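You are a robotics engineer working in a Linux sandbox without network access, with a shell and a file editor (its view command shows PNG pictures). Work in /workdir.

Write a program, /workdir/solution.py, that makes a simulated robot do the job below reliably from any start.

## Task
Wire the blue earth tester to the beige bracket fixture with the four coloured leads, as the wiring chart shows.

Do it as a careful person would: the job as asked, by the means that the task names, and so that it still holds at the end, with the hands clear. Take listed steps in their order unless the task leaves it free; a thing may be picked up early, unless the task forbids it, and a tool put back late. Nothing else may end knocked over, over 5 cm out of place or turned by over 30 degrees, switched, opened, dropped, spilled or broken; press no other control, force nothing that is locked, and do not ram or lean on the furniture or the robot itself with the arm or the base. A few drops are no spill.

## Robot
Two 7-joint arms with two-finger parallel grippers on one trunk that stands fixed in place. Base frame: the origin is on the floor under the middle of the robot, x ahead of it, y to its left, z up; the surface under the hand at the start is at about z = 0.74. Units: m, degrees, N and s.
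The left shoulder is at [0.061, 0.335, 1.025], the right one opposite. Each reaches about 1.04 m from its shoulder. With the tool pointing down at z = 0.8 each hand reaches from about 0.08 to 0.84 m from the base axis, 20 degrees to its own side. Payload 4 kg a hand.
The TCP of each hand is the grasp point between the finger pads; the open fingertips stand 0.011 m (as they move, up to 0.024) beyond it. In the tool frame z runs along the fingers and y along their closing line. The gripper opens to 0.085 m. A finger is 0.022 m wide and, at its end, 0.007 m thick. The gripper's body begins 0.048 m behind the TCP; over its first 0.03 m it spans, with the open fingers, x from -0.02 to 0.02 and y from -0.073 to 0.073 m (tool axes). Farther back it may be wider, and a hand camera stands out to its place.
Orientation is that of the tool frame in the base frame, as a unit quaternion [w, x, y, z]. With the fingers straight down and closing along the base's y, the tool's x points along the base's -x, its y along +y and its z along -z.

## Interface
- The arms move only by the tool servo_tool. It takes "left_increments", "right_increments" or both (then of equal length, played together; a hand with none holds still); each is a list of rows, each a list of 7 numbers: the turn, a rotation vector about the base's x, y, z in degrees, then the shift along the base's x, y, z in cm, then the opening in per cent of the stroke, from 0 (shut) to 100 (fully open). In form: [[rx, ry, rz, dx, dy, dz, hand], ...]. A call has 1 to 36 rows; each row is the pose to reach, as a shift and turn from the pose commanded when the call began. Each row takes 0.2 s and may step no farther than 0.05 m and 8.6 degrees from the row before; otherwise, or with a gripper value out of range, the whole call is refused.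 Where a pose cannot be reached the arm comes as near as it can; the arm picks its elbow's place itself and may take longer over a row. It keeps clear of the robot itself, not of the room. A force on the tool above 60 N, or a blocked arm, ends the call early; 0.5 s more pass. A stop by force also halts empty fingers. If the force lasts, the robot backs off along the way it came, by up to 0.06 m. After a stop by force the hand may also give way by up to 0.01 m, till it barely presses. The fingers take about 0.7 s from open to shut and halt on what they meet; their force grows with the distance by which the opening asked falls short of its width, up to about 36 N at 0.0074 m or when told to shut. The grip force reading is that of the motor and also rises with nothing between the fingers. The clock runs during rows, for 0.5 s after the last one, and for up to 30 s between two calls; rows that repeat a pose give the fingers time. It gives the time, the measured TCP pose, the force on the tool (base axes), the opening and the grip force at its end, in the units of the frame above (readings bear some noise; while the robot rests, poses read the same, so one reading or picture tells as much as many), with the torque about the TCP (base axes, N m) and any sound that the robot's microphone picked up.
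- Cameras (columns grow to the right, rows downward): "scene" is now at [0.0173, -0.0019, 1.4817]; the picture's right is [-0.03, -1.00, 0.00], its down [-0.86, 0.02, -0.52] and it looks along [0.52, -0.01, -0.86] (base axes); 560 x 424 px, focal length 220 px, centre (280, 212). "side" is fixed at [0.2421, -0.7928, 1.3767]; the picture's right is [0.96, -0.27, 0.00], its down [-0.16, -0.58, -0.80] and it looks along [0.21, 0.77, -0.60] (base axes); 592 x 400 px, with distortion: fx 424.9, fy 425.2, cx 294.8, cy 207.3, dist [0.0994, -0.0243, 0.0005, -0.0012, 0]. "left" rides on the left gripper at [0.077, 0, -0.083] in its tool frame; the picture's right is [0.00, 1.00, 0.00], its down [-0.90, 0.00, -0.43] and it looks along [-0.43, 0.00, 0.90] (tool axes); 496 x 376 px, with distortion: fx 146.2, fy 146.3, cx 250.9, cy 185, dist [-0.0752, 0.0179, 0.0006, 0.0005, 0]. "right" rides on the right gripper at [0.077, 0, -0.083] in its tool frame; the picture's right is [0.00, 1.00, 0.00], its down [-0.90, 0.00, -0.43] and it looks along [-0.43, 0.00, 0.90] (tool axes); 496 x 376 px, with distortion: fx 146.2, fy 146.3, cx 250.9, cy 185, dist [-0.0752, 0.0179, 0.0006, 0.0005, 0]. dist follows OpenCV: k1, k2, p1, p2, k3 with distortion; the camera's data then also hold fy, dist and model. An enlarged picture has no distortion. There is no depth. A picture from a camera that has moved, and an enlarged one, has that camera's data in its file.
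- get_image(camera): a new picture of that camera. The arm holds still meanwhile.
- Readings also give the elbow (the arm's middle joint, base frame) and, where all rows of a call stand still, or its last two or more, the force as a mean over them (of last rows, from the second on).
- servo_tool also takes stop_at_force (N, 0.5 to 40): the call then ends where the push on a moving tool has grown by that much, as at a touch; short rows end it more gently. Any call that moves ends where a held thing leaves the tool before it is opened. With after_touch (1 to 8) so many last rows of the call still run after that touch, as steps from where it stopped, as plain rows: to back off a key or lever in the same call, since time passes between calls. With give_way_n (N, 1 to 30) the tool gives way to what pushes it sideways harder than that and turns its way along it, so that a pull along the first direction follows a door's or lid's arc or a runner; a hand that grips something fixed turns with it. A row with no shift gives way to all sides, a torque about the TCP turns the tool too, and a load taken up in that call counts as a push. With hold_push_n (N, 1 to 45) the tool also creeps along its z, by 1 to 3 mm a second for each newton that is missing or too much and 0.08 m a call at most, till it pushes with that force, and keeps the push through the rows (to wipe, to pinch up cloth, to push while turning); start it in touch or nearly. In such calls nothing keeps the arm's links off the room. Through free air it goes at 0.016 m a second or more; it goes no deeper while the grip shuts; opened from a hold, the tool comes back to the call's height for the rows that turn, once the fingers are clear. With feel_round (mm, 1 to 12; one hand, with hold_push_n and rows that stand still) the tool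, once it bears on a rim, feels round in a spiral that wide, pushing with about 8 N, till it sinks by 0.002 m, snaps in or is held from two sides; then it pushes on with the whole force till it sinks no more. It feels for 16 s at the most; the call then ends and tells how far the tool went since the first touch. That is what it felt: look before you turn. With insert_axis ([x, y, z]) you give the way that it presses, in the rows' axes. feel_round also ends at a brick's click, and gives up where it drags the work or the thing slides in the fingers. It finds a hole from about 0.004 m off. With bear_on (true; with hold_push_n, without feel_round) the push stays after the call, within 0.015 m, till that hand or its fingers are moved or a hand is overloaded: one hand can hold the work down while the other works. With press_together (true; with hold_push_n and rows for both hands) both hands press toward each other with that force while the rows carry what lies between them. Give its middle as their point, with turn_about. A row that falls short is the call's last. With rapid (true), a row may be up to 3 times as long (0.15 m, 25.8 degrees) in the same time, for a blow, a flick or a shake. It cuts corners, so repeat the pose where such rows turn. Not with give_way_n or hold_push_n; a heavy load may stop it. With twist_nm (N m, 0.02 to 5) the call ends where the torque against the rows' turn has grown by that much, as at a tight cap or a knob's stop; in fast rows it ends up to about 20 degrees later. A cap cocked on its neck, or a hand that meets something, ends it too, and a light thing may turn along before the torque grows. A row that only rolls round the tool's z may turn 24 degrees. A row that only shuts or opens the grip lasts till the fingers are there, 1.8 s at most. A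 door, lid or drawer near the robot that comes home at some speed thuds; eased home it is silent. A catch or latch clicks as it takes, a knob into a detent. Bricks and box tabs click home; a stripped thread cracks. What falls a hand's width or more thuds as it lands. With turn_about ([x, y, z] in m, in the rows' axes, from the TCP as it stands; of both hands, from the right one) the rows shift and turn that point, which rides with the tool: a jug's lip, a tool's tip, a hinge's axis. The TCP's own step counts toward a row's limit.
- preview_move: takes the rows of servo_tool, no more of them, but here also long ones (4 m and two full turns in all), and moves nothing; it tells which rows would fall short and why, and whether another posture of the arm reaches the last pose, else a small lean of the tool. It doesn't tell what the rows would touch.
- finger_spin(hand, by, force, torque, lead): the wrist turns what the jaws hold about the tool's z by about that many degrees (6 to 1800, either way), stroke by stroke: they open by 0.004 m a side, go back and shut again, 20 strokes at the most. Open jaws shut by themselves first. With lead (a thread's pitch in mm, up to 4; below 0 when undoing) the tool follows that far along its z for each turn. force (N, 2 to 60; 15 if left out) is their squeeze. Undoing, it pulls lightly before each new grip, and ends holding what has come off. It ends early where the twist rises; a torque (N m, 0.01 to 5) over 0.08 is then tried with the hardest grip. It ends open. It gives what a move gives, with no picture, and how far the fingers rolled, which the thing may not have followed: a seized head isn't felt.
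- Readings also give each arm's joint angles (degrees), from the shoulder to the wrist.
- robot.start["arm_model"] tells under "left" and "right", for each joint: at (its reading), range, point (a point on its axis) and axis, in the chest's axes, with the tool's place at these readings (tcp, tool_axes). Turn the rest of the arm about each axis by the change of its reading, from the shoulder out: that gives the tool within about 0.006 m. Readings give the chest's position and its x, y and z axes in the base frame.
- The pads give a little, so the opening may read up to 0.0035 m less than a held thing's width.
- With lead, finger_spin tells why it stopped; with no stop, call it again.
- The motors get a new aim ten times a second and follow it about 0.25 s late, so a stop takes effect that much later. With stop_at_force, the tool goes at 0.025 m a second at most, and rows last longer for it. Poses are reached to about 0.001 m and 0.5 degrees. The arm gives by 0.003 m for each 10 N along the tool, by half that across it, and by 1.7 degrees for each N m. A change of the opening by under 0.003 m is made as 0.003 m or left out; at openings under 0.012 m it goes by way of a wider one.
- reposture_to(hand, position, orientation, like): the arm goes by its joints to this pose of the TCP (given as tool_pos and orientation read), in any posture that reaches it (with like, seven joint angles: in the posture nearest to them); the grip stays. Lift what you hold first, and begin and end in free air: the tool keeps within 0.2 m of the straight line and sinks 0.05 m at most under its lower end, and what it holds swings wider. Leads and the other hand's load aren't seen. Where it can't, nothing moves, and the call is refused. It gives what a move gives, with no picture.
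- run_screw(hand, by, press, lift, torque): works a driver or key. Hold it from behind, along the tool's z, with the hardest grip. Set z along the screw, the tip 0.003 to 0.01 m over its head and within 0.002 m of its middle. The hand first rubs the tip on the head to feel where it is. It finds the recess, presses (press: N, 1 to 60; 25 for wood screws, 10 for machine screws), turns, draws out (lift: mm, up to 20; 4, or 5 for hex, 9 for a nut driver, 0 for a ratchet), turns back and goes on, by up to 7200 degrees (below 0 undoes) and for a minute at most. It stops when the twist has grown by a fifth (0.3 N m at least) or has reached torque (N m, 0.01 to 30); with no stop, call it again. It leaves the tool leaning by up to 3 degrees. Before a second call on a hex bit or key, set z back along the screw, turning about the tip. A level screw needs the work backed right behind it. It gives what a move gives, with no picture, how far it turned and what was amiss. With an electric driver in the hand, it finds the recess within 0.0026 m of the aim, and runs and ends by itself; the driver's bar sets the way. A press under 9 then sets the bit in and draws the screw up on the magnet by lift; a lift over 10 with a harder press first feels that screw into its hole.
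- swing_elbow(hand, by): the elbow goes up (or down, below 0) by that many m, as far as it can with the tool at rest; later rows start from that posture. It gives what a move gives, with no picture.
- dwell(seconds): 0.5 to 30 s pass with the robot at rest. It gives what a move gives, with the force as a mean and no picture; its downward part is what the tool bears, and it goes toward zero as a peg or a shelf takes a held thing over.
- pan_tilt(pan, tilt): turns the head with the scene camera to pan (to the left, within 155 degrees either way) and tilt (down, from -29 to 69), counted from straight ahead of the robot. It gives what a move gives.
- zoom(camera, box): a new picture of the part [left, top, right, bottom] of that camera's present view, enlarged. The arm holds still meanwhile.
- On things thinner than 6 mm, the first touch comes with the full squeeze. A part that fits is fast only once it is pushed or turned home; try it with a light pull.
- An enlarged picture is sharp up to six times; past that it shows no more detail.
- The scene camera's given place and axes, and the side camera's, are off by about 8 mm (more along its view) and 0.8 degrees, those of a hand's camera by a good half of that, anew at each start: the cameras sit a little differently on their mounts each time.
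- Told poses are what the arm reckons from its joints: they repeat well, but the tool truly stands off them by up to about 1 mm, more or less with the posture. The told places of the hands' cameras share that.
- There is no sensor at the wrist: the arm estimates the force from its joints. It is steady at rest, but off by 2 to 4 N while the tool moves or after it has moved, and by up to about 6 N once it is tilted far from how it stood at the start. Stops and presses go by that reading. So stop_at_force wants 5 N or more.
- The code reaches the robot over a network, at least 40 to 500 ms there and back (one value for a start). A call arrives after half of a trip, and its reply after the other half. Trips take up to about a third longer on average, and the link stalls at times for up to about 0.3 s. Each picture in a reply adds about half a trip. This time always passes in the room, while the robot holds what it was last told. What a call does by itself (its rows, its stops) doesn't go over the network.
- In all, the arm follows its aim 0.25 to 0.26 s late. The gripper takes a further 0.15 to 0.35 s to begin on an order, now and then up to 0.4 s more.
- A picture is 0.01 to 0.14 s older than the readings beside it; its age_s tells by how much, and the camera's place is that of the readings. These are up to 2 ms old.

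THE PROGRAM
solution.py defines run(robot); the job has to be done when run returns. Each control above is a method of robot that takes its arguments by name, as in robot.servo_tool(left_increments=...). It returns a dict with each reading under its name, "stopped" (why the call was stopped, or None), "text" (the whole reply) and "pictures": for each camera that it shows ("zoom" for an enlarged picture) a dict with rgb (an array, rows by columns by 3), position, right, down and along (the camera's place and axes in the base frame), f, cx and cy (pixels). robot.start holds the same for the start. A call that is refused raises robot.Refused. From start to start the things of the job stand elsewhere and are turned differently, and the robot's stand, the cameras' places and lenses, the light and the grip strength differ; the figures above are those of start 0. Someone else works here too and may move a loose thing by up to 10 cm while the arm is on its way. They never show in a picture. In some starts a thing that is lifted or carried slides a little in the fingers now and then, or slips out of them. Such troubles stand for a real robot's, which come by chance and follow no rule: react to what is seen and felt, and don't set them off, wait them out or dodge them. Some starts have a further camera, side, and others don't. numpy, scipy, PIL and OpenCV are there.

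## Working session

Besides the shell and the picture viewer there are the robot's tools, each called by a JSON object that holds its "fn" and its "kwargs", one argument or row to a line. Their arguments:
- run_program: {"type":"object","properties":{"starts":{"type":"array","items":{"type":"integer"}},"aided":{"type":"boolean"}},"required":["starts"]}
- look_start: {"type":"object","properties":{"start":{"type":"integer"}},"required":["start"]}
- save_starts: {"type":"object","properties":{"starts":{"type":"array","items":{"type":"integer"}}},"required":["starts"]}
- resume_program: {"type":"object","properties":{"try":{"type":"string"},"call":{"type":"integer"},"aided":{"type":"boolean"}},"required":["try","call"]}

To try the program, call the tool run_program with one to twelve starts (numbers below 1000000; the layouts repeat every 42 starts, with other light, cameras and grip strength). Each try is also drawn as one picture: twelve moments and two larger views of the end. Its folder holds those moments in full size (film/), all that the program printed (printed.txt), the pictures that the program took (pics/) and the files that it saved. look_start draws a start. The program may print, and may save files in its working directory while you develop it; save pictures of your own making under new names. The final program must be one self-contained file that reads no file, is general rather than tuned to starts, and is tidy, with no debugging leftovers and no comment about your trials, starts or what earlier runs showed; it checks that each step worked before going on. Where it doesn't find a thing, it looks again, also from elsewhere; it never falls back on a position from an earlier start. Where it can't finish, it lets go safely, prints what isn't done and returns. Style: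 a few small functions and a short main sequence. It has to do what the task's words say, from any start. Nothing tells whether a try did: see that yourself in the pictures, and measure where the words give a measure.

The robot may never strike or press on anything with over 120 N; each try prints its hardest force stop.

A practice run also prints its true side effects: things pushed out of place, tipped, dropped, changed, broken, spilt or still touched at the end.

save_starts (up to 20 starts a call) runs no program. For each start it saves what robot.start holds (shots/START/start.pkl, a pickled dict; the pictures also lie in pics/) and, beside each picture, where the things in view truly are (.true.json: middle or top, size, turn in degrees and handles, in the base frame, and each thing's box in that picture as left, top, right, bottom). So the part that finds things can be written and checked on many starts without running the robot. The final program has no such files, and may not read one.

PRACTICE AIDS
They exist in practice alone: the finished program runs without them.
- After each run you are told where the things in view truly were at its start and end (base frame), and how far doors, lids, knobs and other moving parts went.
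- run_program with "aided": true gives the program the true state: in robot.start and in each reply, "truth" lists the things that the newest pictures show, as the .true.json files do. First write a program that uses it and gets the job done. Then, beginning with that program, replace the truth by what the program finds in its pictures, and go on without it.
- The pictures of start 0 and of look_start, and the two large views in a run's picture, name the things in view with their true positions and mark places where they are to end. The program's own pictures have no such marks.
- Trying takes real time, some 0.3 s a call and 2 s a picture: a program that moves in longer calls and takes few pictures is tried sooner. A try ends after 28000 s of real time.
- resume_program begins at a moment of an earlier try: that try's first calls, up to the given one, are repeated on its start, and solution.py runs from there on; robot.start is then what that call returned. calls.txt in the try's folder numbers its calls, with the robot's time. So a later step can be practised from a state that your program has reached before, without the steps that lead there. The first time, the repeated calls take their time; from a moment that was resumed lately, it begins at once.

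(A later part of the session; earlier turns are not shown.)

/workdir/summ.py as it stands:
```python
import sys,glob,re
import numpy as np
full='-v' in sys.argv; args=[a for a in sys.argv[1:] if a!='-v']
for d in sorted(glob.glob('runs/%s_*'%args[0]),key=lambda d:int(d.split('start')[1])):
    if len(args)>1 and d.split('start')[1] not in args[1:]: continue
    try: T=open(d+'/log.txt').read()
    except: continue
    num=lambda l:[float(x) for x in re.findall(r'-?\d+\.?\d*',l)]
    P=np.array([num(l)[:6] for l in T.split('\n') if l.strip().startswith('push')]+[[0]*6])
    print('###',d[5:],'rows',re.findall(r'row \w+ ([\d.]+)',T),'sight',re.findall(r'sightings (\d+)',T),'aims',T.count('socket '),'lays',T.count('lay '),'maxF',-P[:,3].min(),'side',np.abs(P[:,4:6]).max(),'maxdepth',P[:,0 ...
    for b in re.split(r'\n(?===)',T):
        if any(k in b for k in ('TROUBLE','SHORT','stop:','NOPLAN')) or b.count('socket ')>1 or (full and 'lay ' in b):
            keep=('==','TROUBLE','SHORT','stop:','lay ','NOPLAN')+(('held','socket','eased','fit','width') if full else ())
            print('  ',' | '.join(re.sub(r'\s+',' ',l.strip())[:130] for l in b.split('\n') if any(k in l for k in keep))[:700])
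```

{"fn": "run_program", "kwargs": {
  "starts": [5,11,12,13,14,15,16,17,18,19]
}}

```text
start 5: the program ran to its end; ended at 1128 s after 490 calls; force stops 0; side effects: none; picture: runs/016_start5/film.png
truly, at the start (base frame, m): red test lead middle [0.331, -0.052, 0.743]; red plug middle [0.369, 0.2, 0.746], turned -25.0 degrees; red plug middle [0.328, -0.306, 0.746], turned -165.0 degrees; yellow test lead middle [0.489, -0.065, 0.742]; yellow plug middle [0.537, 0.236, 0.746], turned -25.0 degrees; yellow plug middle [0.479, -0.369, 0.746], turned -165.0 degrees; green test lead middle [0.244, -0.083, 0.743]; green plug middle [0.274, 0.119, 0.746], turned -23.0 degrees; green plug middle [0.252, -0.288, 0.746], turned -163.0 degrees; blue test lead middle [0.448, -0.196, 0.743]; blue plug middle [0.479, 0.057, 0.746], turned -23.0 degrees; blue plug middle [0.454, -0.45, 0.746], turned -163.0 degrees
truly, at the end (base frame, m): red test lead middle [0.444, -0.098, 0.771]; red plug middle [0.522, 0.103, 0.785], turned -90.0 degrees; red plug middle [0.522, -0.299, 0.785], turned -91.0 degrees; yellow test lead middle [0.417, -0.177, 0.758]; yellow plug middle [0.523, 0.051, 0.785], turned -90.0 degrees; yellow plug middle [0.523, -0.403, 0.785], turned -90.0 degrees; green test lead middle [0.43, -0.125, 0.768]; green plug middle [0.523, -0.001, 0.785], turned -90.0 degrees; green plug middle [0.522, -0.247, 0.785], turned -90.0 degrees; blue test lead middle [0.411, -0.201, 0.758]; blue plug middle [0.522, -0.053, 0.785], turned -90.0 degrees; blue plug middle [0.523, -0.351, 0.785], turned -90.0 degrees; piercing punch middle [0.435, 0.806, 0.768], turned -90.0 degrees; piercing punch middle [0.435, 0.854, 0.768], turned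 -90.0 degrees; ring gauge middle [0.275, -0.94, 0.751], turned -90.0 degrees
All four leads are wired as the chart shows.

start 11: the program ran to its end; ended at 773 s after 392 calls; force stops 0; side effects: none; picture: runs/016_start11/film.png
truly, at the start (base frame, m): red test lead middle [0.417, -0.223, 0.743]; red plug middle [0.425, 0.031, 0.746], turned -18.0 degrees; red plug middle [0.443, -0.476, 0.746], turned -158.0 degrees; yellow test lead middle [0.564, -0.199, 0.742]; yellow plug middle [0.581, 0.105, 0.746], turned -20.0 degrees; yellow plug middle [0.585, -0.503, 0.746], turned -160.0 degrees; green test lead middle [0.324, -0.111, 0.743]; green plug middle [0.342, 0.093, 0.746], turned -20.0 degrees; green plug middle [0.344, -0.315, 0.746], turned -160.0 degrees; blue test lead middle [0.454, -0.029, 0.742]; blue plug middle [0.449, 0.225, 0.746], turned -17.0 degrees; blue plug middle [0.477, -0.282, 0.746], turned -157.0 degrees
truly, at the end (base frame, m): red test lead middle [0.545, -0.098, 0.768]; red plug middle [0.622, 0.103, 0.785], turned -89.0 degrees; red plug middle [0.623, -0.299, 0.785], turned -90.0 degrees; yellow test lead middle [0.517, -0.177, 0.757]; yellow plug middle [0.622, 0.051, 0.785], turned -90.0 degrees; yellow plug middle [0.622, -0.403, 0.785], turned -90.0 degrees; green test lead middle [0.529, -0.125, 0.769]; green plug middle [0.622, -0.001, 0.785], turned -90.0 degrees; green plug middle [0.622, -0.247, 0.785], turned -90.0 degrees; blue test lead middle [0.51, -0.196, 0.758]; blue plug middle [0.623, -0.053, 0.785], turned -90.0 degrees; blue plug middle [0.623, -0.351, 0.785], turned -90.0 degrees; ring gauge middle [0.375, -0.94, 0.751], turned -90.0 degrees; piercing punch middle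 [0.535, 0.806, 0.768], turned -90.0 degrees
All four leads are wired as the chart shows.

start 12: the program ran to its end; ended at 702 s after 371 calls; force stops 0; side effects: none; picture: runs/016_start12/film.png
truly, at the start (base frame, m): red test lead middle [0.539, -0.05, 0.743]; red plug middle [0.5, 0.202, 0.746], turned -5.0 degrees; red plug middle [0.574, -0.302, 0.746], turned -167.0 degrees; yellow test lead middle [0.631, -0.237, 0.742]; yellow plug middle [0.597, 0.065, 0.746], turned -13.0 degrees; yellow plug middle [0.693, -0.535, 0.746], turned -151.0 degrees; green test lead middle [0.416, -0.145, 0.743]; green plug middle [0.435, 0.058, 0.746], turned -20.0 degrees; green plug middle [0.435, -0.35, 0.746], turned -160.0 degrees; blue test lead middle [0.461, -0.074, 0.742]; blue plug middle [0.439, 0.179, 0.746], turned -14.0 degrees; blue plug middle [0.492, -0.325, 0.746], turned -154.0 degrees
truly, at the end (base frame, m): red test lead middle [0.599, -0.098, 0.763]; red plug middle [0.672, 0.103, 0.785], turned -90.0 degrees; red plug middle [0.673, -0.299, 0.785], turned -90.0 degrees; yellow test lead middle [0.568, -0.175, 0.757]; yellow plug middle [0.672, 0.051, 0.785], turned -90.0 degrees; yellow plug middle [0.673, -0.403, 0.785], turned -90.0 degrees; green test lead middle [0.579, -0.124, 0.768]; green plug middle [0.673, -0.001, 0.785], turned -90.0 degrees; green plug middle [0.672, -0.247, 0.785], turned -90.0 degrees; blue test lead middle [0.558, -0.206, 0.758]; blue plug middle [0.672, -0.053, 0.785], turned -90.0 degrees; blue plug middle [0.673, -0.351, 0.785], turned -90.0 degrees
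All four leads are wired as the chart shows.

start 13: the program ran to its end; ended at 795 s after 436 calls; force stops 0; side effects: none; picture: runs/016_start13/film.png
truly, at the start (base frame, m): red test lead middle [0.501, 0.025, 0.743]; red plug middle [0.48, 0.279, 0.746], turned -10.0 degrees; red plug middle [0.564, -0.221, 0.746], turned -153.0 degrees; yellow test lead middle [0.596, -0.199, 0.742]; yellow plug middle [0.586, 0.105, 0.746], turned -15.0 degrees; yellow plug middle [0.643, -0.5, 0.746], turned -155.0 degrees; green test lead middle [0.367, -0.171, 0.743]; green plug middle [0.358, 0.033, 0.746], turned -12.0 degrees; green plug middle [0.413, -0.37, 0.746], turned -152.0 degrees; blue test lead middle [0.508, -0.046, 0.743]; blue plug middle [0.574, 0.2, 0.746], turned -30.0 degrees; blue plug middle [0.488, -0.3, 0.746], turned -169.0 degrees
truly, at the end (base frame, m): red test lead middle [0.548, -0.049, 0.762]; red plug middle [0.622, 0.153, 0.785], turned -90.0 degrees; red plug middle [0.623, -0.249, 0.785], turned -91.0 degrees; yellow test lead middle [0.515, -0.127, 0.759]; yellow plug middle [0.623, 0.101, 0.785], turned -90.0 degrees; yellow plug middle [0.623, -0.353, 0.785], turned -90.0 degrees; green test lead middle [0.529, -0.074, 0.769]; green plug middle [0.623, 0.049, 0.785], turned -90.0 degrees; green plug middle [0.623, -0.197, 0.785], turned -90.0 degrees; blue test lead middle [0.486, -0.107, 0.758]; blue plug middle [0.623, -0.003, 0.785], turned -90.0 degrees; blue plug middle [0.384, -0.208, 0.75], turned -61.0 degrees; ring gauge middle [0.375, -0.89, 0.751], turned -90.0 degrees; thick pin gauge middle [0.37, -0.96, 0.762], turned -90.0 degrees
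Trying again: no loose end can be taken
Trying again: no loose end can be taken
Trying again: no loose end can be taken
Trying again: no loose end can be taken
Trying again: no loose end can be taken
Trying again: no loose end can be taken
Trying again: no loose end can be taken
Trying again: no loose end can be taken
Trying again: no loose end can be taken
Trying again: no loose end can be taken
Trying again: no loose end can be taken
Trying again: no loose end can be taken
Trying again: no loose end can be taken
Trying again: no loose end can be taken
Trying again: no loose end can be taken
Trying again: no loose end can be taken
Trying again: no loose end can be taken
Trying again: no loose end can be taken
Trying again: no loose end can be taken
Trying again: no loose end can be taken
Trying again: no loose end can be taken
Trying again: no loose end can be taken
Trying again: no loose end can be taken
Trying again: no loose end can be taken
Trying again: no loose end can be taken
Trying again: no loose end can be taken
Trying again: no loose end can be taken
Not done: blue to 3

start 14: the program ran to its end; ended at 992 s after 463 calls; force stops 0; side effects: none; picture: runs/016_start14/film.png
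truly, at the start (base frame, m): red test lead middle [0.579, 0.021, 0.743]; red plug middle [0.657, 0.263, 0.746], turned -34.0 degrees; red plug middle [0.534, -0.229, 0.746], turned -174.0 degrees; yellow test lead middle [0.646, -0.176, 0.742]; yellow plug middle [0.64, 0.129, 0.746], turned -15.0 degrees; yellow plug middle [0.689, -0.477, 0.746], turned -155.0 degrees; green test lead middle [0.419, -0.032, 0.743]; green plug middle [0.482, 0.162, 0.746], turned -33.0 degrees; green plug middle [0.393, -0.235, 0.746], turned -173.0 degrees; blue test lead middle [0.501, -0.066, 0.743]; blue plug middle [0.54, 0.186, 0.746], turned -25.0 degrees; blue plug middle [0.5, -0.32, 0.746], turned -165.0 degrees
truly, at the end (base frame, m): red test lead middle [0.591, -0.049, 0.768]; red plug middle [0.673, 0.153, 0.785], turned -89.0 degrees; red plug middle [0.673, -0.249, 0.785], turned -90.0 degrees; yellow test lead middle [0.574, -0.131, 0.759]; yellow plug middle [0.673, 0.101, 0.785], turned -90.0 degrees; yellow plug middle [0.673, -0.353, 0.785], turned -90.0 degrees; green test lead middle [0.585, -0.078, 0.764]; green plug middle [0.673, 0.049, 0.785], turned -90.0 degrees; green plug middle [0.673, -0.197, 0.785], turned -90.0 degrees; blue test lead middle [0.561, -0.151, 0.757]; blue plug middle [0.673, -0.003, 0.785], turned -90.0 degrees; blue plug middle [0.672, -0.301, 0.785], turned -90.0 degrees; ring gauge middle [0.425, -0.89, 0.751], turned -90.0 degrees
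Trying again: the fingers shut to 2.0 mm
Trying again: the fingers shut to 2.0 mm
All four leads are wired as the chart shows.

start 15: the program ran to its end; ended at 1217 s after 640 calls; force stops 0; side effects: none; picture: runs/016_start15/film.png
truly, at the start (base frame, m): red test lead middle [0.556, -0.01, 0.743]; red plug middle [0.646, 0.223, 0.746], turned -20.0 degrees; red plug middle [0.53, -0.241, 0.746], turned -144.0 degrees; yellow test lead middle [0.581, -0.056, 0.744]; yellow plug middle [0.593, 0.243, 0.746], turned -17.0 degrees; yellow plug middle [0.59, -0.355, 0.746], turned -161.0 degrees; green test lead middle [0.387, -0.123, 0.743]; green plug middle [0.423, 0.078, 0.746], turned -25.0 degrees; green plug middle [0.387, -0.328, 0.746], turned -165.0 degrees; blue test lead middle [0.626, -0.199, 0.743]; blue plug middle [0.621, 0.055, 0.746], turned -16.0 degrees; blue plug middle [0.67, -0.45, 0.746], turned -154.0 degrees
truly, at the end (base frame, m): red test lead middle [0.538, -0.174, 0.767]; red plug middle [0.673, -0.249, 0.785], turned 90.0 degrees; red plug middle [0.519, -0.205, 0.758], turned -50.0 degrees; yellow test lead middle [0.568, -0.125, 0.761]; yellow plug middle [0.673, 0.101, 0.785], turned 90.0 degrees; yellow plug middle [0.673, -0.353, 0.785], turned 90.0 degrees; green test lead middle [0.578, -0.075, 0.772]; green plug middle [0.673, 0.049, 0.785], turned -90.0 degrees; green plug middle [0.672, -0.197, 0.785], turned -90.0 degrees; blue test lead middle [0.561, -0.153, 0.764]; blue plug middle [0.673, -0.003, 0.785], turned -90.0 degrees; blue plug middle [0.673, -0.301, 0.785], turned -90.0 degrees; ring gauge middle [0.425, -0.89, 0.751], turned -90.0 degrees
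Trying again: the red plug sits too deep in the fingers
Trying again: the fingers shut to 3.2 mm
Trying again: the fingers shut to 0.0 mm
Trying again: the red plug doesn't lie free
Trying again: the fingers shut to 0.0 mm
Trying again: no loose end can be taken
Trying again: no loose end can be taken
Trying again: no loose end can be taken
Trying again: no loose end can be taken
Trying again: no loose end can be taken
Trying again: no loose end can be taken
Trying again: no loose end can be taken
Trying again: no loose end can be taken
Trying again: no loose end can be taken
Trying again: no loose end can be taken
Trying again: no loose end can be taken
Trying again: no loose end can be taken
Trying again: no loose end can be taken
Trying again: no loose end can be taken
Trying again: no loose end can be taken
Not done: red to A

start 16: the program ran to its end; ended at 663 s after 361 calls; force stops 0; side effects: none; picture: runs/016_start16/film.png
truly, at the start (base frame, m): red test lead middle [0.37, -0.214, 0.743]; red plug middle [0.388, 0.039, 0.746], turned -20.0 degrees; red plug middle [0.388, -0.468, 0.746], turned -160.0 degrees; yellow test lead middle [0.487, -0.107, 0.742]; yellow plug middle [0.52, 0.196, 0.746], turned -23.0 degrees; yellow plug middle [0.491, -0.411, 0.746], turned -163.0 degrees; green test lead middle [0.29, -0.261, 0.743]; green plug middle [0.303, -0.057, 0.746], turned -18.0 degrees; green plug middle [0.315, -0.465, 0.746], turned -158.0 degrees; blue test lead middle [0.4, -0.11, 0.743]; blue plug middle [0.432, 0.142, 0.746], turned -23.0 degrees; blue plug middle [0.405, -0.364, 0.746], turned -163.0 degrees
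truly, at the end (base frame, m): red test lead middle [0.494, -0.148, 0.772]; red plug middle [0.572, 0.053, 0.785], turned -89.0 degrees; red plug middle [0.573, -0.349, 0.785], turned -90.0 degrees; yellow test lead middle [0.467, -0.226, 0.757]; yellow plug middle [0.573, 0.001, 0.785], turned -90.0 degrees; yellow plug middle [0.573, -0.453, 0.785], turned -90.0 degrees; green test lead middle [0.478, -0.173, 0.771]; green plug middle [0.573, -0.051, 0.785], turned 89.0 degrees; green plug middle [0.573, -0.297, 0.785], turned 90.0 degrees; blue test lead middle [0.46, -0.247, 0.757]; blue plug middle [0.573, -0.103, 0.785], turned -90.0 degrees; blue plug middle [0.572, -0.401, 0.785], turned -90.0 degrees; piercing punch middle [0.485, 0.756, 0.768], turned -90.0 degrees; piercing punch middle [0.485, 0.804, 0.768], turned -90.0 degrees; ring gauge middle [0.325, -0.99, 0.751], turned -90.0 degrees
All four leads are wired as the chart shows.

start 17: the program ran to its end; ended at 563 s after 349 calls; force stops 0; side effects: none; picture: runs/016_start17/film.png
truly, at the start (base frame, m): red test lead middle [0.448, -0.079, 0.743]; red plug middle [0.453, 0.176, 0.746], turned -17.0 degrees; red plug middle [0.478, -0.331, 0.746], turned -157.0 degrees; yellow test lead middle [0.606, -0.141, 0.742]; yellow plug middle [0.636, 0.162, 0.746], turned -22.0 degrees; yellow plug middle [0.612, -0.445, 0.746], turned -162.0 degrees; green test lead middle [0.401, -0.233, 0.743]; green plug middle [0.403, -0.029, 0.746], turned -15.0 degrees; green plug middle [0.437, -0.435, 0.746], turned -155.0 degrees; blue test lead middle [0.498, -0.09, 0.743]; blue plug middle [0.505, 0.164, 0.746], turned -17.0 degrees; blue plug middle [0.529, -0.343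, 0.746], turned -157.0 degrees
truly, at the end (base frame, m): red test lead middle [0.594, -0.098, 0.771]; red plug middle [0.673, 0.103, 0.785], turned -90.0 degrees; red plug middle [0.673, -0.299, 0.785], turned -91.0 degrees; yellow test lead middle [0.566, -0.176, 0.757]; yellow plug middle [0.673, 0.051, 0.785], turned -90.0 degrees; yellow plug middle [0.671, -0.403, 0.785], turned -90.0 degrees; green test lead middle [0.58, -0.125, 0.768]; green plug middle [0.673, -0.001, 0.785], turned -90.0 degrees; green plug middle [0.673, -0.247, 0.785], turned -90.0 degrees; blue test lead middle [0.56, -0.198, 0.757]; blue plug middle [0.673, -0.053, 0.785], turned -90.0 degrees; blue plug middle [0.672, -0.351, 0.785], turned -90.0 degrees
All four leads are wired as the chart shows.

start 18: the program ran to its end; ended at 1028 s after 481 calls; force stops 0; side effects: none; picture: runs/016_start18/film.png
truly, at the start (base frame, m): red test lead middle [0.407, -0.185, 0.743]; red plug middle [0.429, 0.068, 0.746], turned -21.0 degrees; red plug middle [0.421, -0.439, 0.746], turned -161.0 degrees; yellow test lead middle [0.574, -0.22, 0.742]; yellow plug middle [0.551, 0.083, 0.746], turned -12.0 degrees; yellow plug middle [0.634, -0.519, 0.746], turned -152.0 degrees; green test lead middle [0.324, -0.105, 0.743]; green plug middle [0.352, 0.097, 0.746], turned -23.0 degrees; green plug middle [0.333, -0.31, 0.746], turned -163.0 degrees; blue test lead middle [0.514, -0.073, 0.742]; blue plug middle [0.586, 0.171, 0.746], turned -31.0 degrees; blue plug middle [0.493, -0.329, 0.746], turned -171.0 degrees
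truly, at the end (base frame, m): red test lead middle [0.543, -0.097, 0.769]; red plug middle [0.623, 0.103, 0.785], turned -89.0 degrees; red plug middle [0.623, -0.299, 0.785], turned -90.0 degrees; yellow test lead middle [0.52, -0.181, 0.763]; yellow plug middle [0.623, 0.051, 0.785], turned -90.0 degrees; yellow plug middle [0.623, -0.403, 0.785], turned -90.0 degrees; green test lead middle [0.529, -0.124, 0.769]; green plug middle [0.623, -0.001, 0.785], turned -90.0 degrees; green plug middle [0.623, -0.247, 0.785], turned -90.0 degrees; blue test lead middle [0.51, -0.198, 0.757]; blue plug middle [0.623, -0.053, 0.785], turned -90.0 degrees; blue plug middle [0.623, -0.351, 0.785], turned -90.0 degrees; ring gauge middle [0.375, -0.94, 0.751], turned -90.0 degrees
All four leads are wired as the chart shows.

start 19: the program ran to its end; ended at 807 s after 435 calls; force stops 0; side effects: none; picture: runs/016_start19/film.png
truly, at the start (base frame, m): red test lead middle [0.356, -0.028, 0.743]; red plug middle [0.369, 0.226, 0.746], turned -19.0 degrees; red plug middle [0.38, -0.282, 0.746], turned -159.0 degrees; yellow test lead middle [0.48, -0.037, 0.742]; yellow plug middle [0.489, 0.263, 0.746], turned -21.0 degrees; yellow plug middle [0.503, -0.339, 0.746], turned -160.0 degrees; green test lead middle [0.296, -0.091, 0.743]; green plug middle [0.315, 0.113, 0.746], turned -20.0 degrees; green plug middle [0.314, -0.295, 0.746], turned -160.0 degrees; blue test lead middle [0.453, -0.071, 0.744]; blue plug middle [0.523, 0.165, 0.746], turned -40.0 degrees; blue plug middle [0.442, -0.322, 0.746], turned -165.0 degrees
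truly, at the end (base frame, m): red test lead middle [0.493, -0.099, 0.767]; red plug middle [0.573, 0.103, 0.785], turned -89.0 degrees; red plug middle [0.573, -0.299, 0.785], turned -91.0 degrees; yellow test lead middle [0.468, -0.185, 0.763]; yellow plug middle [0.572, 0.051, 0.785], turned -90.0 degrees; yellow plug middle [0.573, -0.403, 0.785], turned -90.0 degrees; green test lead middle [0.481, -0.125, 0.766]; green plug middle [0.573, -0.001, 0.785], turned -90.0 degrees; green plug middle [0.572, -0.247, 0.785], turned -90.0 degrees; blue test lead middle [0.461, -0.204, 0.759]; blue plug middle [0.573, -0.053, 0.785], turned 90.0 degrees; blue plug middle [0.573, -0.351, 0.785], turned 90.0 degrees; piercing punch middle [0.485, 0.806, 0.768], turned -90.0 degrees; ring gauge middle [0.325, -0.94, 0.751], turned -90.0 degrees
Trying again: the yellow cable doesn't lie free
All four leads are wired as the chart shows.
```

```bash
cd /workdir; python3 summ.py 016 5 11 12 14 16 17 18 19; python3 summ.py 016 13 15 | cut -c1-400 | awk '!/NOPLAN/ || ++n<4'
```

```text
### 016_start5 rows ['0.89', '0.91', '0.92', '0.96'] sight ['17', '17'] aims 8 lays 9 maxF 26.0 side 4.0 maxdepth 16.2
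   == 133 yellow fixture 2 [ 0.401 -0.18 0.746] -40 True 8 | SHORT [ 0.51 -0.402 0.804] [ 0.5152 -0.4033 0.8048] [-30.5, 37.8, -28.7, 112.9, 37.1, 26.4, 156.3] | SHORT [ 0.509 -0.403 0.839] [ 0.5116 -0.403 0.8415] [-34.3, 33.8, -33.6, 112.2, 33.7, 31.2, 159.3]
   == 302 yellow tester 3 [0.418 0.073 0.746] 70 True 7 | SHORT [0.512 0.05 0.806] [0.5156 0.0511 0.8055] [23.3, 42.9, -17.7, 95.6, 28.8, 38.4, 122.8]
   == 563 blue fixture 3 [ 0.506 -0.192 0.746] 10 True 6 | SHORT [ 0.507 -0.351 0.802] [ 0.5142 -0.3512 0.8042] [-17.7, 35.6, -20.3, 113.9, 28.2, 24.1, 156.9]
   == 635 blue tester 3 [0.415 0.086 0.746] 50 True 5 | SHORT [ 0.51 -0.054 0.804] [ 0.5141 -0.0531 0.8046] [37.0, 48.7, -11.8, 80.7, 21.7, 46.4, 121.6]
   == 768 red tester 1 [0.362 0.143 0.746] 80 True 3 | SHORT [0.504 0.103 0.802] [0.5149 0.1026 0.805 ] [16.1, 40.7, -20.2, 101.7, 32.7, 34.9, 122.9]
   == 942 green fixture 3 [ 0.317 -0.213 0.746] -60 True 2 | SHORT [ 0.509 -0.248 0.804] [ 0.5141 -0.2473 0.8047] [-9.2, 38.7, -29.9, 111.1, 41.5, 31.4, 131.2]
   == 1015 green tester 1 [0.29 0.069 0.746] 100 True 1 | SHORT [ 0.503 -0.003 0.801] [ 0.5151 -0.0011 0.8048] [24.6, 47.3, -24.6, 88.4, 34.6, 44.8, 115.4]
### 016_start11 rows ['0.9', '0.95', '0.86', '0.93'] sight ['18', '18'] aims 8 lays 3 maxF 22.0 side 4.0 maxdepth 16.6
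   == 156 yellow fixture 2 [ 0.498 -0.397 0.746] -20 True 8 | SHORT [ 0.609 -0.404 0.802] [ 0.6142 -0.4033 0.8039] [-26.5, 46.8, -29.8, 93.0, 33.8, 37.8, 161.1]
   == 216 yellow tester 2 [0.495 0.127 0.746] 80 True 7 | SHORT [0.605 0.048 0.803] [0.6154 0.0511 0.8046] [20.6, 51.2, -15.8, 75.9, 23.3, 47.6, 135.7]
   == 328 red tester 1 [0.432 0.044 0.746] 70 True 6 | SHORT [0.613 0.102 0.803] [0.6164 0.1028 0.8049] [15.6, 49.0, -15.5, 80.9, 22.8, 44.7, 139.4]
   == 394 red fixture 1 [ 0.44 -0.339 0.746] -80 True 5 | SHORT [ 0.611 -0.299 0.801] [ 0.6162 -0.2993 0.8039] [-12.0, 46.0, -25.3, 91.9, 30.3, 39.1, 152.6]
   == 458 blue fixture 2 [ 0.415 -0.284 0.746] -50 True 4 | SHORT [ 0.607 -0.351 0.803] [ 0.6155 -0.3514 0.8049] [-21.3, 47.2, -31.4, 92.4, 36.2, 40.3, 154.1]
   == 527 blue tester 1 [0.435 0.088 0.746] 80 True 3 | SHORT [ 0.606 -0.057 0.803] [ 0.6159 -0.0532 0.8048] [29.6, 57.3, -19.1, 63.7, 30.5, 53.9, 124.3]
   == 602 green fixture 1 [ 0.349 -0.329 0.746] -70 True 2 | SHORT [ 0.605 -0.247 0.803] [ 0.6131 -0.2473 0.8047] [-12.1, 48.3, -36.2, 93.7, 46.2, 41.2, 134.2]
   == 674 green tester 1 [0.352 0.047 0.746] 110 True 1 | SHORT [ 0.608 -0.003 0.803] [ 0.6161 -0.001 0.8044] [21.2, 56.2, -25.8, 68.3, 33.5, 54.6, 126.5]
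### 016_start12 rows ['0.9', '0.94', '0.89', '0.93'] sight ['17', '18'] aims 8 lays 3 maxF 18.0 side 5.0 maxdepth 16.1
   == 99 yellow tester 1 [0.601 0.073 0.746] 80 True 8 | SHORT [0.656 0.049 0.8 ] [0.6639 0.0513 0.8044] [27.1, 54.6, 0.4, 66.1, 5.8, 49.9, 150.0]
   == 261 red tester 1 [0.528 0.094 0.746] 80 True 6 | SHORT [0.656 0.102 0.803] [0.6649 0.1033 0.8052] [14.4, 53.6, -16.0, 70.5, 22.3, 49.5, 143.6]
   == 326 red fixture 2 [ 0.55 -0.356 0.746] -70 True 5 | SHORT [ 0.663 -0.299 0.804] [ 0.6666 -0.2988 0.8051] [-7.5, 49.3, -19.1, 81.6, 22.6, 42.3, 160.4]
   == 383 blue fixture 1 [ 0.501 -0.339 0.746] -60 True 4 | SHORT [ 0.664 -0.35 0.804] [ 0.6664 -0.3505 0.8058] [-15.9, 50.7, -25.5, 80.9, 28.7, 44.7, 161.5]
   == 483 blue tester 2 [0.494 0.055 0.746] 70 True 3 | SHORT [ 0.661 -0.054 0.803] [ 0.6653 -0.0527 0.8045] [33.0, 62.9, -4.5, 47.4, 10.9, 61.5, 140.9]
   == 547 green tester 1 [0.442 0.071 0.746] 70 True 2 | SHORT [ 0.66 -0.002 0.804] [ 6.671e-01 -8.000e-04 8.055e-01] [23.1, 60.9, -19.4, 54.5, 25.3, 60.2, 136.9]
   == 615 green fixture 1 [ 0.437 -0.316 0.746] -100 True 1 | SHORT [ 0.661 -0.245 0.806] [ 0.6648 -0.2466 0.8056] [-6.6, 51.4, -27.9, 80.5, 33.0, 45.7, 148.3]
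### 016_start14 rows ['0.93', '0.96', '0.89', '0.94'] sight ['18', '17'] aims 8 lays 7 maxF 22.0 side 6.0 maxdepth 16.1
   == 167 yellow tester 3 [0.538 0.082 0.746] 90 True 8 | SHORT [0.656 0.101 0.798] [0.6661 0.1012 0.804 ] [15.0, 53.7, -15.0, 70.3, 21.2, 49.2, 144.0]
   == 288 yellow fixture 2 [ 0.553 -0.307 0.746] -20 True 7 | SHORT [ 0.66 -0.353 0.802] [ 0.6632 -0.3534 0.8032] [-15.7, 48.4, -22.6, 86.4, 27.4, 36.7, 161.6]
   == 373 red fixture 1 [ 0.535 -0.243 0.746] -90 True 6 | NOPLAN
   == 373 red tester 1 [0.669 0.277 0.746] 50 True 6 | SHORT [0.665 0.152 0.803] [0.6679 0.1532 0.8044] [13.2, 51.0, -8.6, 75.2, 14.2, 45.0, 152.6]
   == 460 red fixture 2 [ 0.535 -0.24 0.746] -100 True 5 | lay left 34 [0.547 0.099 0.764] 36 [0.607 0.189 0.764] 36 | TROUBLE the fingers shut to 2.0 mm
   == 556 red fixture 4 [ 0.559 -0.165 0.746] -60 True 5 | lay left 36 [0.545 0.136 0.764] 18 [0.575 0.196 0.764] 18 | TROUBLE the fingers shut to 2.0 mm
   == 586 blue fixture 1 [ 0.505 -0.334 0.746] -70 True 5 | SHORT [ 0.658 -0.302 0.803] [ 0.6624 -0.3018 0.8049] [-9.6, 49.3, -22.1, 82.8, 25.9, 42.1, 158.8]
   == 693 blue tester 2 [0.552 0.039 0.746] 20 True 4 | SHORT [ 0.661 -0.003 0.802] [ 0.667 -0.0029 0.8043] [33.6, 58.2, 5.5, 58.0, 1.6, 54.3, 148.1]
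   == 763 green fixture 1 [ 0.395 -0.248 0.746] -80 True 3 | SHORT [ 0.661 -0.198 0.804] [ 0.6649 -0.1974 0.8055] [-0.1, 52.3, -25.9, 77.2, 31.5, 48.0, 145.0]
   == 831 green tester 1 [0.474 0.13 0.746] 80 True 2 | SHORT [0.664 0.047 0.804] [0.6669 0.0492 0.8045] [17.4, 57.6, -21.8, 63.5, 29.1, 55.0, 136.7]
   == 897 red fixture 5 [ 0.589 -0.187 0.746] -20 True 1 | SHORT [ 0.658 -0.25 0.802] [ 0.6644 -0.2495 0.8056] [2.2, 47.7, -10.7, 83.1, 15.5, 38.9, 160.5]
### 016_start16 rows ['0.92', '0.97', '0.9', '0.96'] sight ['17', '17'] aims 8 lays 2 maxF 22.0 side 4.0 maxdepth 16.1
   == 67 yellow fixture 1 [ 0.497 -0.426 0.746] -70 True 8 | SHORT [ 0.561 -0.454 0.803] [ 0.5643 -0.4533 0.8048] [-39.0, 45.9, -37.7, 99.8, 40.9, 37.8, 160.9]
   == 120 yellow tester 1 [0.51 0.101 0.746] 70 True 7 | SHORT [ 0.562 -0. 0.802] [0.5671 0.0012 0.8046] [28.4, 49.4, -13.8, 79.6, 23.1, 46.1, 128.2]
   == 180 blue fixture 1 [ 0.41 -0.378 0.746] -70 True 6 | SHORT [ 0.56 -0.401 0.803] [ 0.5644 -0.4014 0.8039] [-29.8, 42.8, -31.6, 103.4, 38.1, 32.6, 156.0]
   == 236 blue tester 1 [0.425 0.048 0.746] 80 True 5 | SHORT [ 0.558 -0.106 0.804] [ 0.5652 -0.1029 0.8036] [37.8, 57.3, -13.2, 61.6, 21.5, 56.6, 124.7] | SHORT [ 0.56 -0.103 0.838] [ 0.5625 -0.1023 0.8396] [38.0, 54.1, -13.6, 61.6, 21.5, 59.2, 124.7]
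   == 299 red tester 1 [0.393 0.053 0.746] 70 True 4 | SHORT [0.562 0.053 0.803] [0.5655 0.053 0.8038] [21.1, 46.7, -17.7, 87.3, 28.3, 41.8, 127.1]
   == 358 red fixture 1 [ 0.386 -0.39 0.746] -80 True 3 | SHORT [ 0.553 -0.35 0.802] [ 0.5643 -0.3491 0.8043] [-27.1, 44.5, -38.4, 104.0, 47.6, 36.6, 141.3]
   == 508 green fixture 3 [ 0.302 -0.366 0.746] -100 True 2 | SHORT [ 0.562 -0.297 0.804] [ 0.5656 -0.2972 0.8044] [-26.2, 49.6, -49.6, 102.4, 57.7, 45.2, 128.1]
   == 566 green tester 1 [ 0.318 -0.002 0.746] 120 True 1 | SHORT [ 0.552 -0.054 0.801] [ 0.5646 -0.0506 0.8038] [27.0, 54.4, -27.0, 73.6, 37.8, 52.1, 115.4]
### 016_start17 rows ['0.94', '0.97', '0.88', '0.96'] sight ['16', '19'] aims 8 lays 1 maxF 23.0 side 4.0 maxdepth 15.9
   == 89 yellow tester 2 [0.549 0.087 0.746] 60 True 8 | SHORT [0.66 0.049 0.802] [0.6655 0.0507 0.8048] [23.2, 55.8, -7.4, 63.7, 13.0, 52.8, 145.7]
   == 191 blue fixture 1 [ 0.535 -0.357 0.746] -70 True 6 | SHORT [ 0.657 -0.352 0.803] [ 0.6634 -0.3514 0.805 ] [-15.6, 50.2, -24.2, 81.4, 26.8, 44.1, 162.9]
   == 242 blue tester 1 [0.506 0.092 0.746] 80 True 5 | SHORT [ 0.652 -0.057 0.8 ] [ 0.6668 -0.0528 0.805 ] [29.9, 64.5, -13.9, 45.0, 19.9, 64.4, 137.5]
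   == 307 red fixture 1 [ 0.484 -0.346 0.746] -70 True 4 | SHORT [ 0.659 -0.299 0.803] [ 0.6654 -0.2993 0.8051] [-9.8, 50.4, -23.8, 80.7, 27.3, 44.8, 157.4]
   == 362 red tester 1 [0.453 0.131 0.746] 90 True 3 | SHORT [0.661 0.103 0.802] [0.6661 0.103 0.805 ] [11.9, 54.7, -21.3, 70.1, 27.8, 50.8, 140.4]
   == 419 green tester 1 [ 0.408 -0.018 0.746] 70 True 2 | SHORT [ 0.658 -0.003 0.802] [ 6.661e-01 -8.000e-04 8.047e-01] [26.6, 59.4, -10.2, 56.0, 16.4, 57.5, 141.1]
   == 482 green fixture 1 [ 0.437 -0.317 0.746] -100 True 1 | SHORT [ 0.656 -0.247 0.802] [ 0.6651 -0.2474 0.8044] [-6.7, 51.1, -27.8, 81.6, 34.2, 44.2, 147.0]
### 016_start18 rows ['0.94', '0.97', '0.89', '0.94'] sight ['18', '18'] aims 8 lays 5 maxF 27.0 side 4.0 maxdepth 16.1
   == 301 blue tester 2 [0.506 0.086 0.746] 40 True 8 | NOPLAN
   == 301 blue fixture 1 [ 0.512 -0.348 0.746] -30 True 8 | SHORT [ 0.604 -0.35 0.802] [ 0.6152 -0.3515 0.8049] [-17.5, 45.1, -24.5, 93.6, 29.5, 36.6, 158.6]
   == 462 blue tester 4 [ 0.525 -0.035 0.746] 30 True 7 | SHORT [ 0.604 -0.056 0.801] [ 0.6162 -0.0534 0.8046] [37.4, 56.8, 0.1, 60.9, 7.6, 54.3, 138.7]
   == 598 yellow fixture 4 [ 0.486 -0.365 0.746] -40 True 6 | SHORT [ 0.61 -0.403 0.803] [ 0.6147 -0.4033 0.8049] [-26.7, 47.7, -31.2, 90.9, 34.2, 41.2, 161.2]
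   == 659 yellow tester 1 [0.541 0.116 0.746] 50 True 5 | SHORT [0.606 0.049 0.801] [0.6168 0.0506 0.8045] [26.2, 50.0, -5.5, 76.9, 13.6, 44.8, 142.0]
   == 729 red tester 1 [0.435 0.08 0.746] 70 True 4 | SHORT [0.613 0.103 0.802] [0.617 0.1025 0.8047] [13.4, 49.5, -19.7, 81.2, 27.6, 45.2, 135.9]
   == 794 red fixture 1 [ 0.423 -0.333 0.746] -80 True 3 | SHORT [ 0.612 -0.299 0.805] [ 0.6148 -0.2997 0.8051] [-12.3, 45.4, -25.5, 93.3, 31.2, 37.6, 152.0]
   == 856 green fixture 1 [ 0.34 -0.323 0.746] -70 True 2 | SHORT [ 0.603 -0.248 0.8 ] [ 0.6152 -0.2474 0.805 ] [-14.5, 50.8, -41.1, 91.0, 47.9, 46.2, 133.9]
   == 932 green tester 1 [0.359 0.048 0.746] 110 True 1 | SHORT [ 0.612 -0.003 0.802] [ 0.6153 -0.0012 0.8042] [20.9, 56.0, -26.3, 69.2, 34.6, 53.9, 125.9]
### 016_start19 rows ['0.93', '0.97', '0.88', '0.95'] sight ['17', '18'] aims 8 lays 6 maxF 26.0 side 4.0 maxdepth 20.1
   == 60 yellow fixture 1 [ 0.508 -0.351 0.746] -70 True 8 | SHORT [ 0.554 -0.404 0.802] [ 0.5639 -0.4035 0.8044] [-28.4, 42.1, -29.0, 103.0, 34.2, 32.4, 159.8]
   == 122 yellow tester 1 [0.491 0.161 0.746] 70 True 7 | lay right 21 [ 0.464 -0.084 0.764] -92 [ 0.314 -0.174 0.764] -92 | TROUBLE the yellow cable doesn't lie free
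   == 268 blue fixture 1 [ 0.392 -0.349 0.746] -100 True 7 | SHORT [ 0.557 -0.352 0.805] [ 0.5639 -0.3516 0.8048] [-24.9, 43.5, -34.3, 102.8, 41.2, 36.1, 147.5]
   == 326 blue tester 1 [0.477 0.086 0.746] 90 True 6 | SHORT [ 0.554 -0.057 0.802] [ 0.5655 -0.0532 0.8043] [34.3, 52.7, -11.5, 71.7, 20.3, 50.1, 127.5]
   == 394 red fixture 1 [ 0.385 -0.294 0.746] -70 True 5 | SHORT [ 0.56 -0.3 0.805] [ 0.5646 -0.2992 0.8048] [-15.0, 41.6, -28.8, 104.2, 38.9, 32.8, 142.1]
   == 450 red tester 1 [0.366 0.113 0.746] 80 True 4 | SHORT [0.554 0.101 0.801] [0.568 0.1028 0.8053] [12.8, 45.7, -22.2, 90.9, 31.0, 41.3, 130.0]
   == 557 green fixture 2 [ 0.393 -0.331 0.746] -60 True 3 | SHORT [ 0.56 -0.248 0.803] [ 0.5636 -0.2476 0.804 ] [-6.5, 41.3, -25.5, 103.2, 36.5, 32.6, 138.2]
   == 613 green tester 1 [0.32 0.059 0.746] 100 True 2 | SHORT [ 0.56 -0.003 0.802] [ 0.5659 -0.0014 0.805 ] [26.6, 50.1, -17.5, 79.0, 26.5, 47.4, 125.8]
   == 720 yellow tester 6 [ 0.424 -0.064 0.746] 30 True 1 | SHORT [0.558 0.049 0.803] [0.5654 0.0508 0.8049] [30.7, 45.0, -1.6, 87.7, 10.3, 38.7, 141.1]
### 016_start13 rows ['0.92', '0.94', '0.9', '0.94'] sight ['17', '18'] aims 7 lays 6 maxF 26.0 side 5.0 maxdepth 15.9
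   == 140 yellow tester 3 [0.419 0.029 0.746] 100 True 8 | SHORT [0.601 0.099 0.8 ] [0.6169 0.1008 0.8042] [16.1, 49.0, -14.8, 80.9, 22.0, 44.5, 140.2]
   == 252 yellow fixture 2 [ 0.532 -0.385 0.746] -30 True 7 | SHORT [ 0.61 -0.353 0.803] [ 0.6143 -0.3537 0.8049] [-17.6, 45.4, -24.2, 92.7, 27.8, 37.9, 160.5]
   == 344 red fixture 1 [ 0.571 -0.233 0.746] -60 True 6 | SHORT [ 0.612 -0.249 0.804] [ 0.615 -0.2494 0.8047] [1.0, 43.6, -13.1, 93.1, 19.3, 34.7, 155.1]
   == 399 red tester 1 [0.487 0.21 0.746] 80 True 5 | SHORT [0.613 0.152 0.803] [0.6162 0.1529 0.8041] [6.7, 47.8, -21.9, 86.5, 30.2, 41.8, 138.0]
   == 455 blue fixture 1 [ 0.493 -0.283 0.746] -80 True 4 | NOPLAN
   == 455 blue tester 2 [0.534 0.253 0.746] 70 True 4 | SHORT [ 0.61 -0.005 0.802] [ 0.6157 -0.0032 0.8045] [26.3, 54.5, -15.2, 68.5, 23.3, 52.0, 132.0]
   == 598 blue fixture 4 [ 0.369 -0.213 0.746] -170 True 3 | NOPLAN
   == 598 green tester 1 [0.362 0.045 0.746] 70 True 3 | SHORT [0.604 0.047 0.799] [0.6176 0.0487 0.8045] [19.4, 52.4, -18.7, 74.1, 25.6, 49.8, 134.0]
   == 672 green fixture 1 [ 0.353 -0.249 0.746] -110 True 2 | SHORT [ 0.61 -0.198 0.801] [ 0.6151 -0.1978 0.8038] [-5.2, 48.3, -34.3, 93.2, 48.0, 40.1, 126.9]
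   == 734 blue fixture 5 [ 0.37 -0.209 0.746] 180 True 1 | NOPLAN | TROUBLE no loose end can be taken
### 016_start15 rows ['0.92', '0.95', '0.9', '0.92'] sight ['18', '18'] aims 7 lays 15 maxF 20.0 side 4.0 maxdepth 16.2
   == 403 blue tester 4 [ 0.55 -0.053 0.746] 60 True 8 | SHORT [ 0.657 -0.008 0.801] [ 0.6666 -0.0032 0.8043] [34.4, 58.8, 8.6, 56.6, -2.8, 56.0, 150.9]
   == 500 blue fixture 2 [ 0.576 -0.418 0.746] -80 True 7 | SHORT [ 0.659 -0.3 0.803] [ 0.6646 -0.3009 0.8052] [-8.8, 49.4, -21.1, 82.3, 25.0, 42.2, 159.1]
   == 636 yellow fixture 3 [ 0.494 -0.355 0.746] -120 True 6 | SHORT [ 0.655 -0.351 0.802] [ 0.6652 -0.353 0.8046] [-19.3, 51.7, -31.0, 81.6, 34.1, 45.2, 157.6]
   == 713 yellow tester 1 [0.49 0.179 0.746] 90 True 5 | SHORT [0.662 0.1 0.803] [0.6657 0.1009 0.8042] [12.5, 54.6, -20.9, 70.3, 28.2, 50.5, 139.2]
   == 804 red fixture 3 [ 0.44 -0.117 0.746] -110 True 4 | TROUBLE the red plug sits too deep in the fingers
   == 882 red fixture 4 [ 0.43 -0.133 0.746] -100 True 4 | SHORT [ 0.462 -0.113 0.768] [ 0.4651 -0.112 0.7766] [17.5, 40.0, -19.8, 113.0, 44.1, 25.5, 110.9] | TROUBLE the fingers shut to 3.2 mm | SHORT [ 0.458 -0.114 0.812] [ 0.4557 -0.1138 0.8005] [15.2, 36.9, -23.4, 113.5, 41.3, 29.0, 113.1]
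   == 910 green tester 1 [0.421 0.085 0.746] 50 True 4 | SHORT [0.662 0.047 0.803] [0.6668 0.0489 0.805 ] [20.4, 56.8, -14.5, 62.9, 20.7, 54.3, 141.4]
   == 970 green fixture 1 [ 0.382 -0.214 0.746] -100 True 3 | SHORT [ 0.661 -0.196 0.804] [ 0.6644 -0.1965 0.8045] [-0.6, 51.7, -27.0, 80.2, 35.3, 44.9, 141.2]
   == 1025 red tester 5 [ 0.429 -0.114 0.746] -150 True 2 | lay left 2 [ 0.48 -0.082 0.764] 36 [ 0.45 -0.112 0.764] -44 | TROUBLE the fingers shut to 0.0 mm
   == 1053 red fixture 5 [ 0.487 -0.121 0.746] 0 True 2 | TROUBLE the red plug doesn't lie free
   == 1071 red fixture 6 [ 0.487 -0.121 0.746] 0 True 2 | lay right 2 [ 0.427 -0.117 0.764] -18 [ 0.427 -0.177 0.764] -58 | TROUBLE the fingers shut to 0.0 mm
   == 1132 red fixture 8 [ 0.447 -0.236 0.746] -50 True 2 | SHORT [ 0.66 -0.248 0.804] [ 0.6649 -0.2483 0.805 ] [-1.3, 49.8, -17.7, 79.8, 22.0, 44.2, 155.7]
```

```bash
cd /workdir; grep -h eased runs/016_*/log.txt | awk 'NR%4==0' | sed 's/  */ /g'; sed -n '/== 455 blue fixture/,/== 598 green/p' runs/016_start13/log.txt | grep -v push | sed 's/  */ /g' | cut -c1-150; ls runs/016_start13/pics | tail -5
```

```text
 eased [16.5 0. -0.6] [-4. -1. 1.] False
 eased [14.9 0. 0.3] [-1. -1. 0.] False
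 eased [15.8 -0.1 -0.2] [-5. 1. 2.] False
 eased [14.7 -0.1 0.2] [-6. -2. -2.] False
 eased [15.6 0.1 0.4] [-3. 1. 1.] False
 eased [16. 0.3 0.7] [-3. -1. -1.] False
 eased [16.1 -0.1 0.5] [-5. -2. -1.] False
 eased [15.9 0.1 0.1] [-2. 1. 1.] False
 eased [15.8 -0.1 0.3] [-4. 1. 2.] False
 eased [16.1 0.2 0.1] [-6. 2. 1.] False
 eased [15.9 -0.1 -0.1] [ 4. 1. -3.] False
 eased [14.5 -0.2 0.1] [-7. -0. -1.] False
 eased [15.6 -0.1 0. ] [-4. -1. 4.] False
 eased [16.1 -0.3 0.5] [-3. -1. -1.] False
 eased [15.9 0.1 -0.7] [-6. -2. -1.] False
 eased [20.1 -0.1 -2.4] [-4. 1. -4.] False
 eased [14.9 0. 0. ] [-2. -1. -1.] False
 eased [15.8 0.2 -0.1] [-7. -1. -2.] False
 eased [15.4 -0.1 0.4] [ 2. -2. -1.] False
== 455 blue fixture 1 [ 0.493 -0.283 0.746] -80 True 4
 NOPLAN
== 455 blue tester 2 [0.534 0.253 0.746] 70 True 4
 scene-hand [-0.4 3.3 0. ] 0
 fit [0.5329 0.2529 0.7452] [0.339 0.941 0.013] 1.0
 width 0.0124 43.9
 held [-16.1 1.4 23.9] [ 0.1 10.9] 0.97 0.0124
 held [-15.8 1.3 23.6] [ 0.2 10.2] 1.0 0.0124
 socket [-0. 0.4 -0.2] touch 1.2 [0.2, 0.6, -0.9]
 SHORT [ 0.61 -0.005 0.802] [ 0.6157 -0.0032 0.8045] [26.3, 54.5, -15.2, 68.5, 23.3, 52.0, 132.0]
 eased [15.7 0.4 0.2] [-5. 1. 2.] False
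 home? [ 0.7 0.2 -0.5] [ 0. -0.8] 1.0
== 520 blue fixture 2 [ 0.486 -0.298 0.746] -100 True 3
 lay right 7 [ 0.504 -0.191 0.764] -94 [ 0.414 -0.161 0.764] -94
 width 0.0032 44.2
== 561 blue fixture 3 [ 0.347 -0.237 0.746] 170 True 3
 lay right 2 [ 0.406 -0.246 0.764] -14 [ 0.436 -0.186 0.764] 26
 width 0.0027 43.5
== 598 blue fixture 4 [ 0.369 -0.213 0.746] -170 True 3
 NOPLAN
== 598 green tester 1 [0.362 0.045 0.746] 70 True 3
483_zoom.png
484_zoom.json
484_zoom.png
485_zoom.json
485_zoom.png
```

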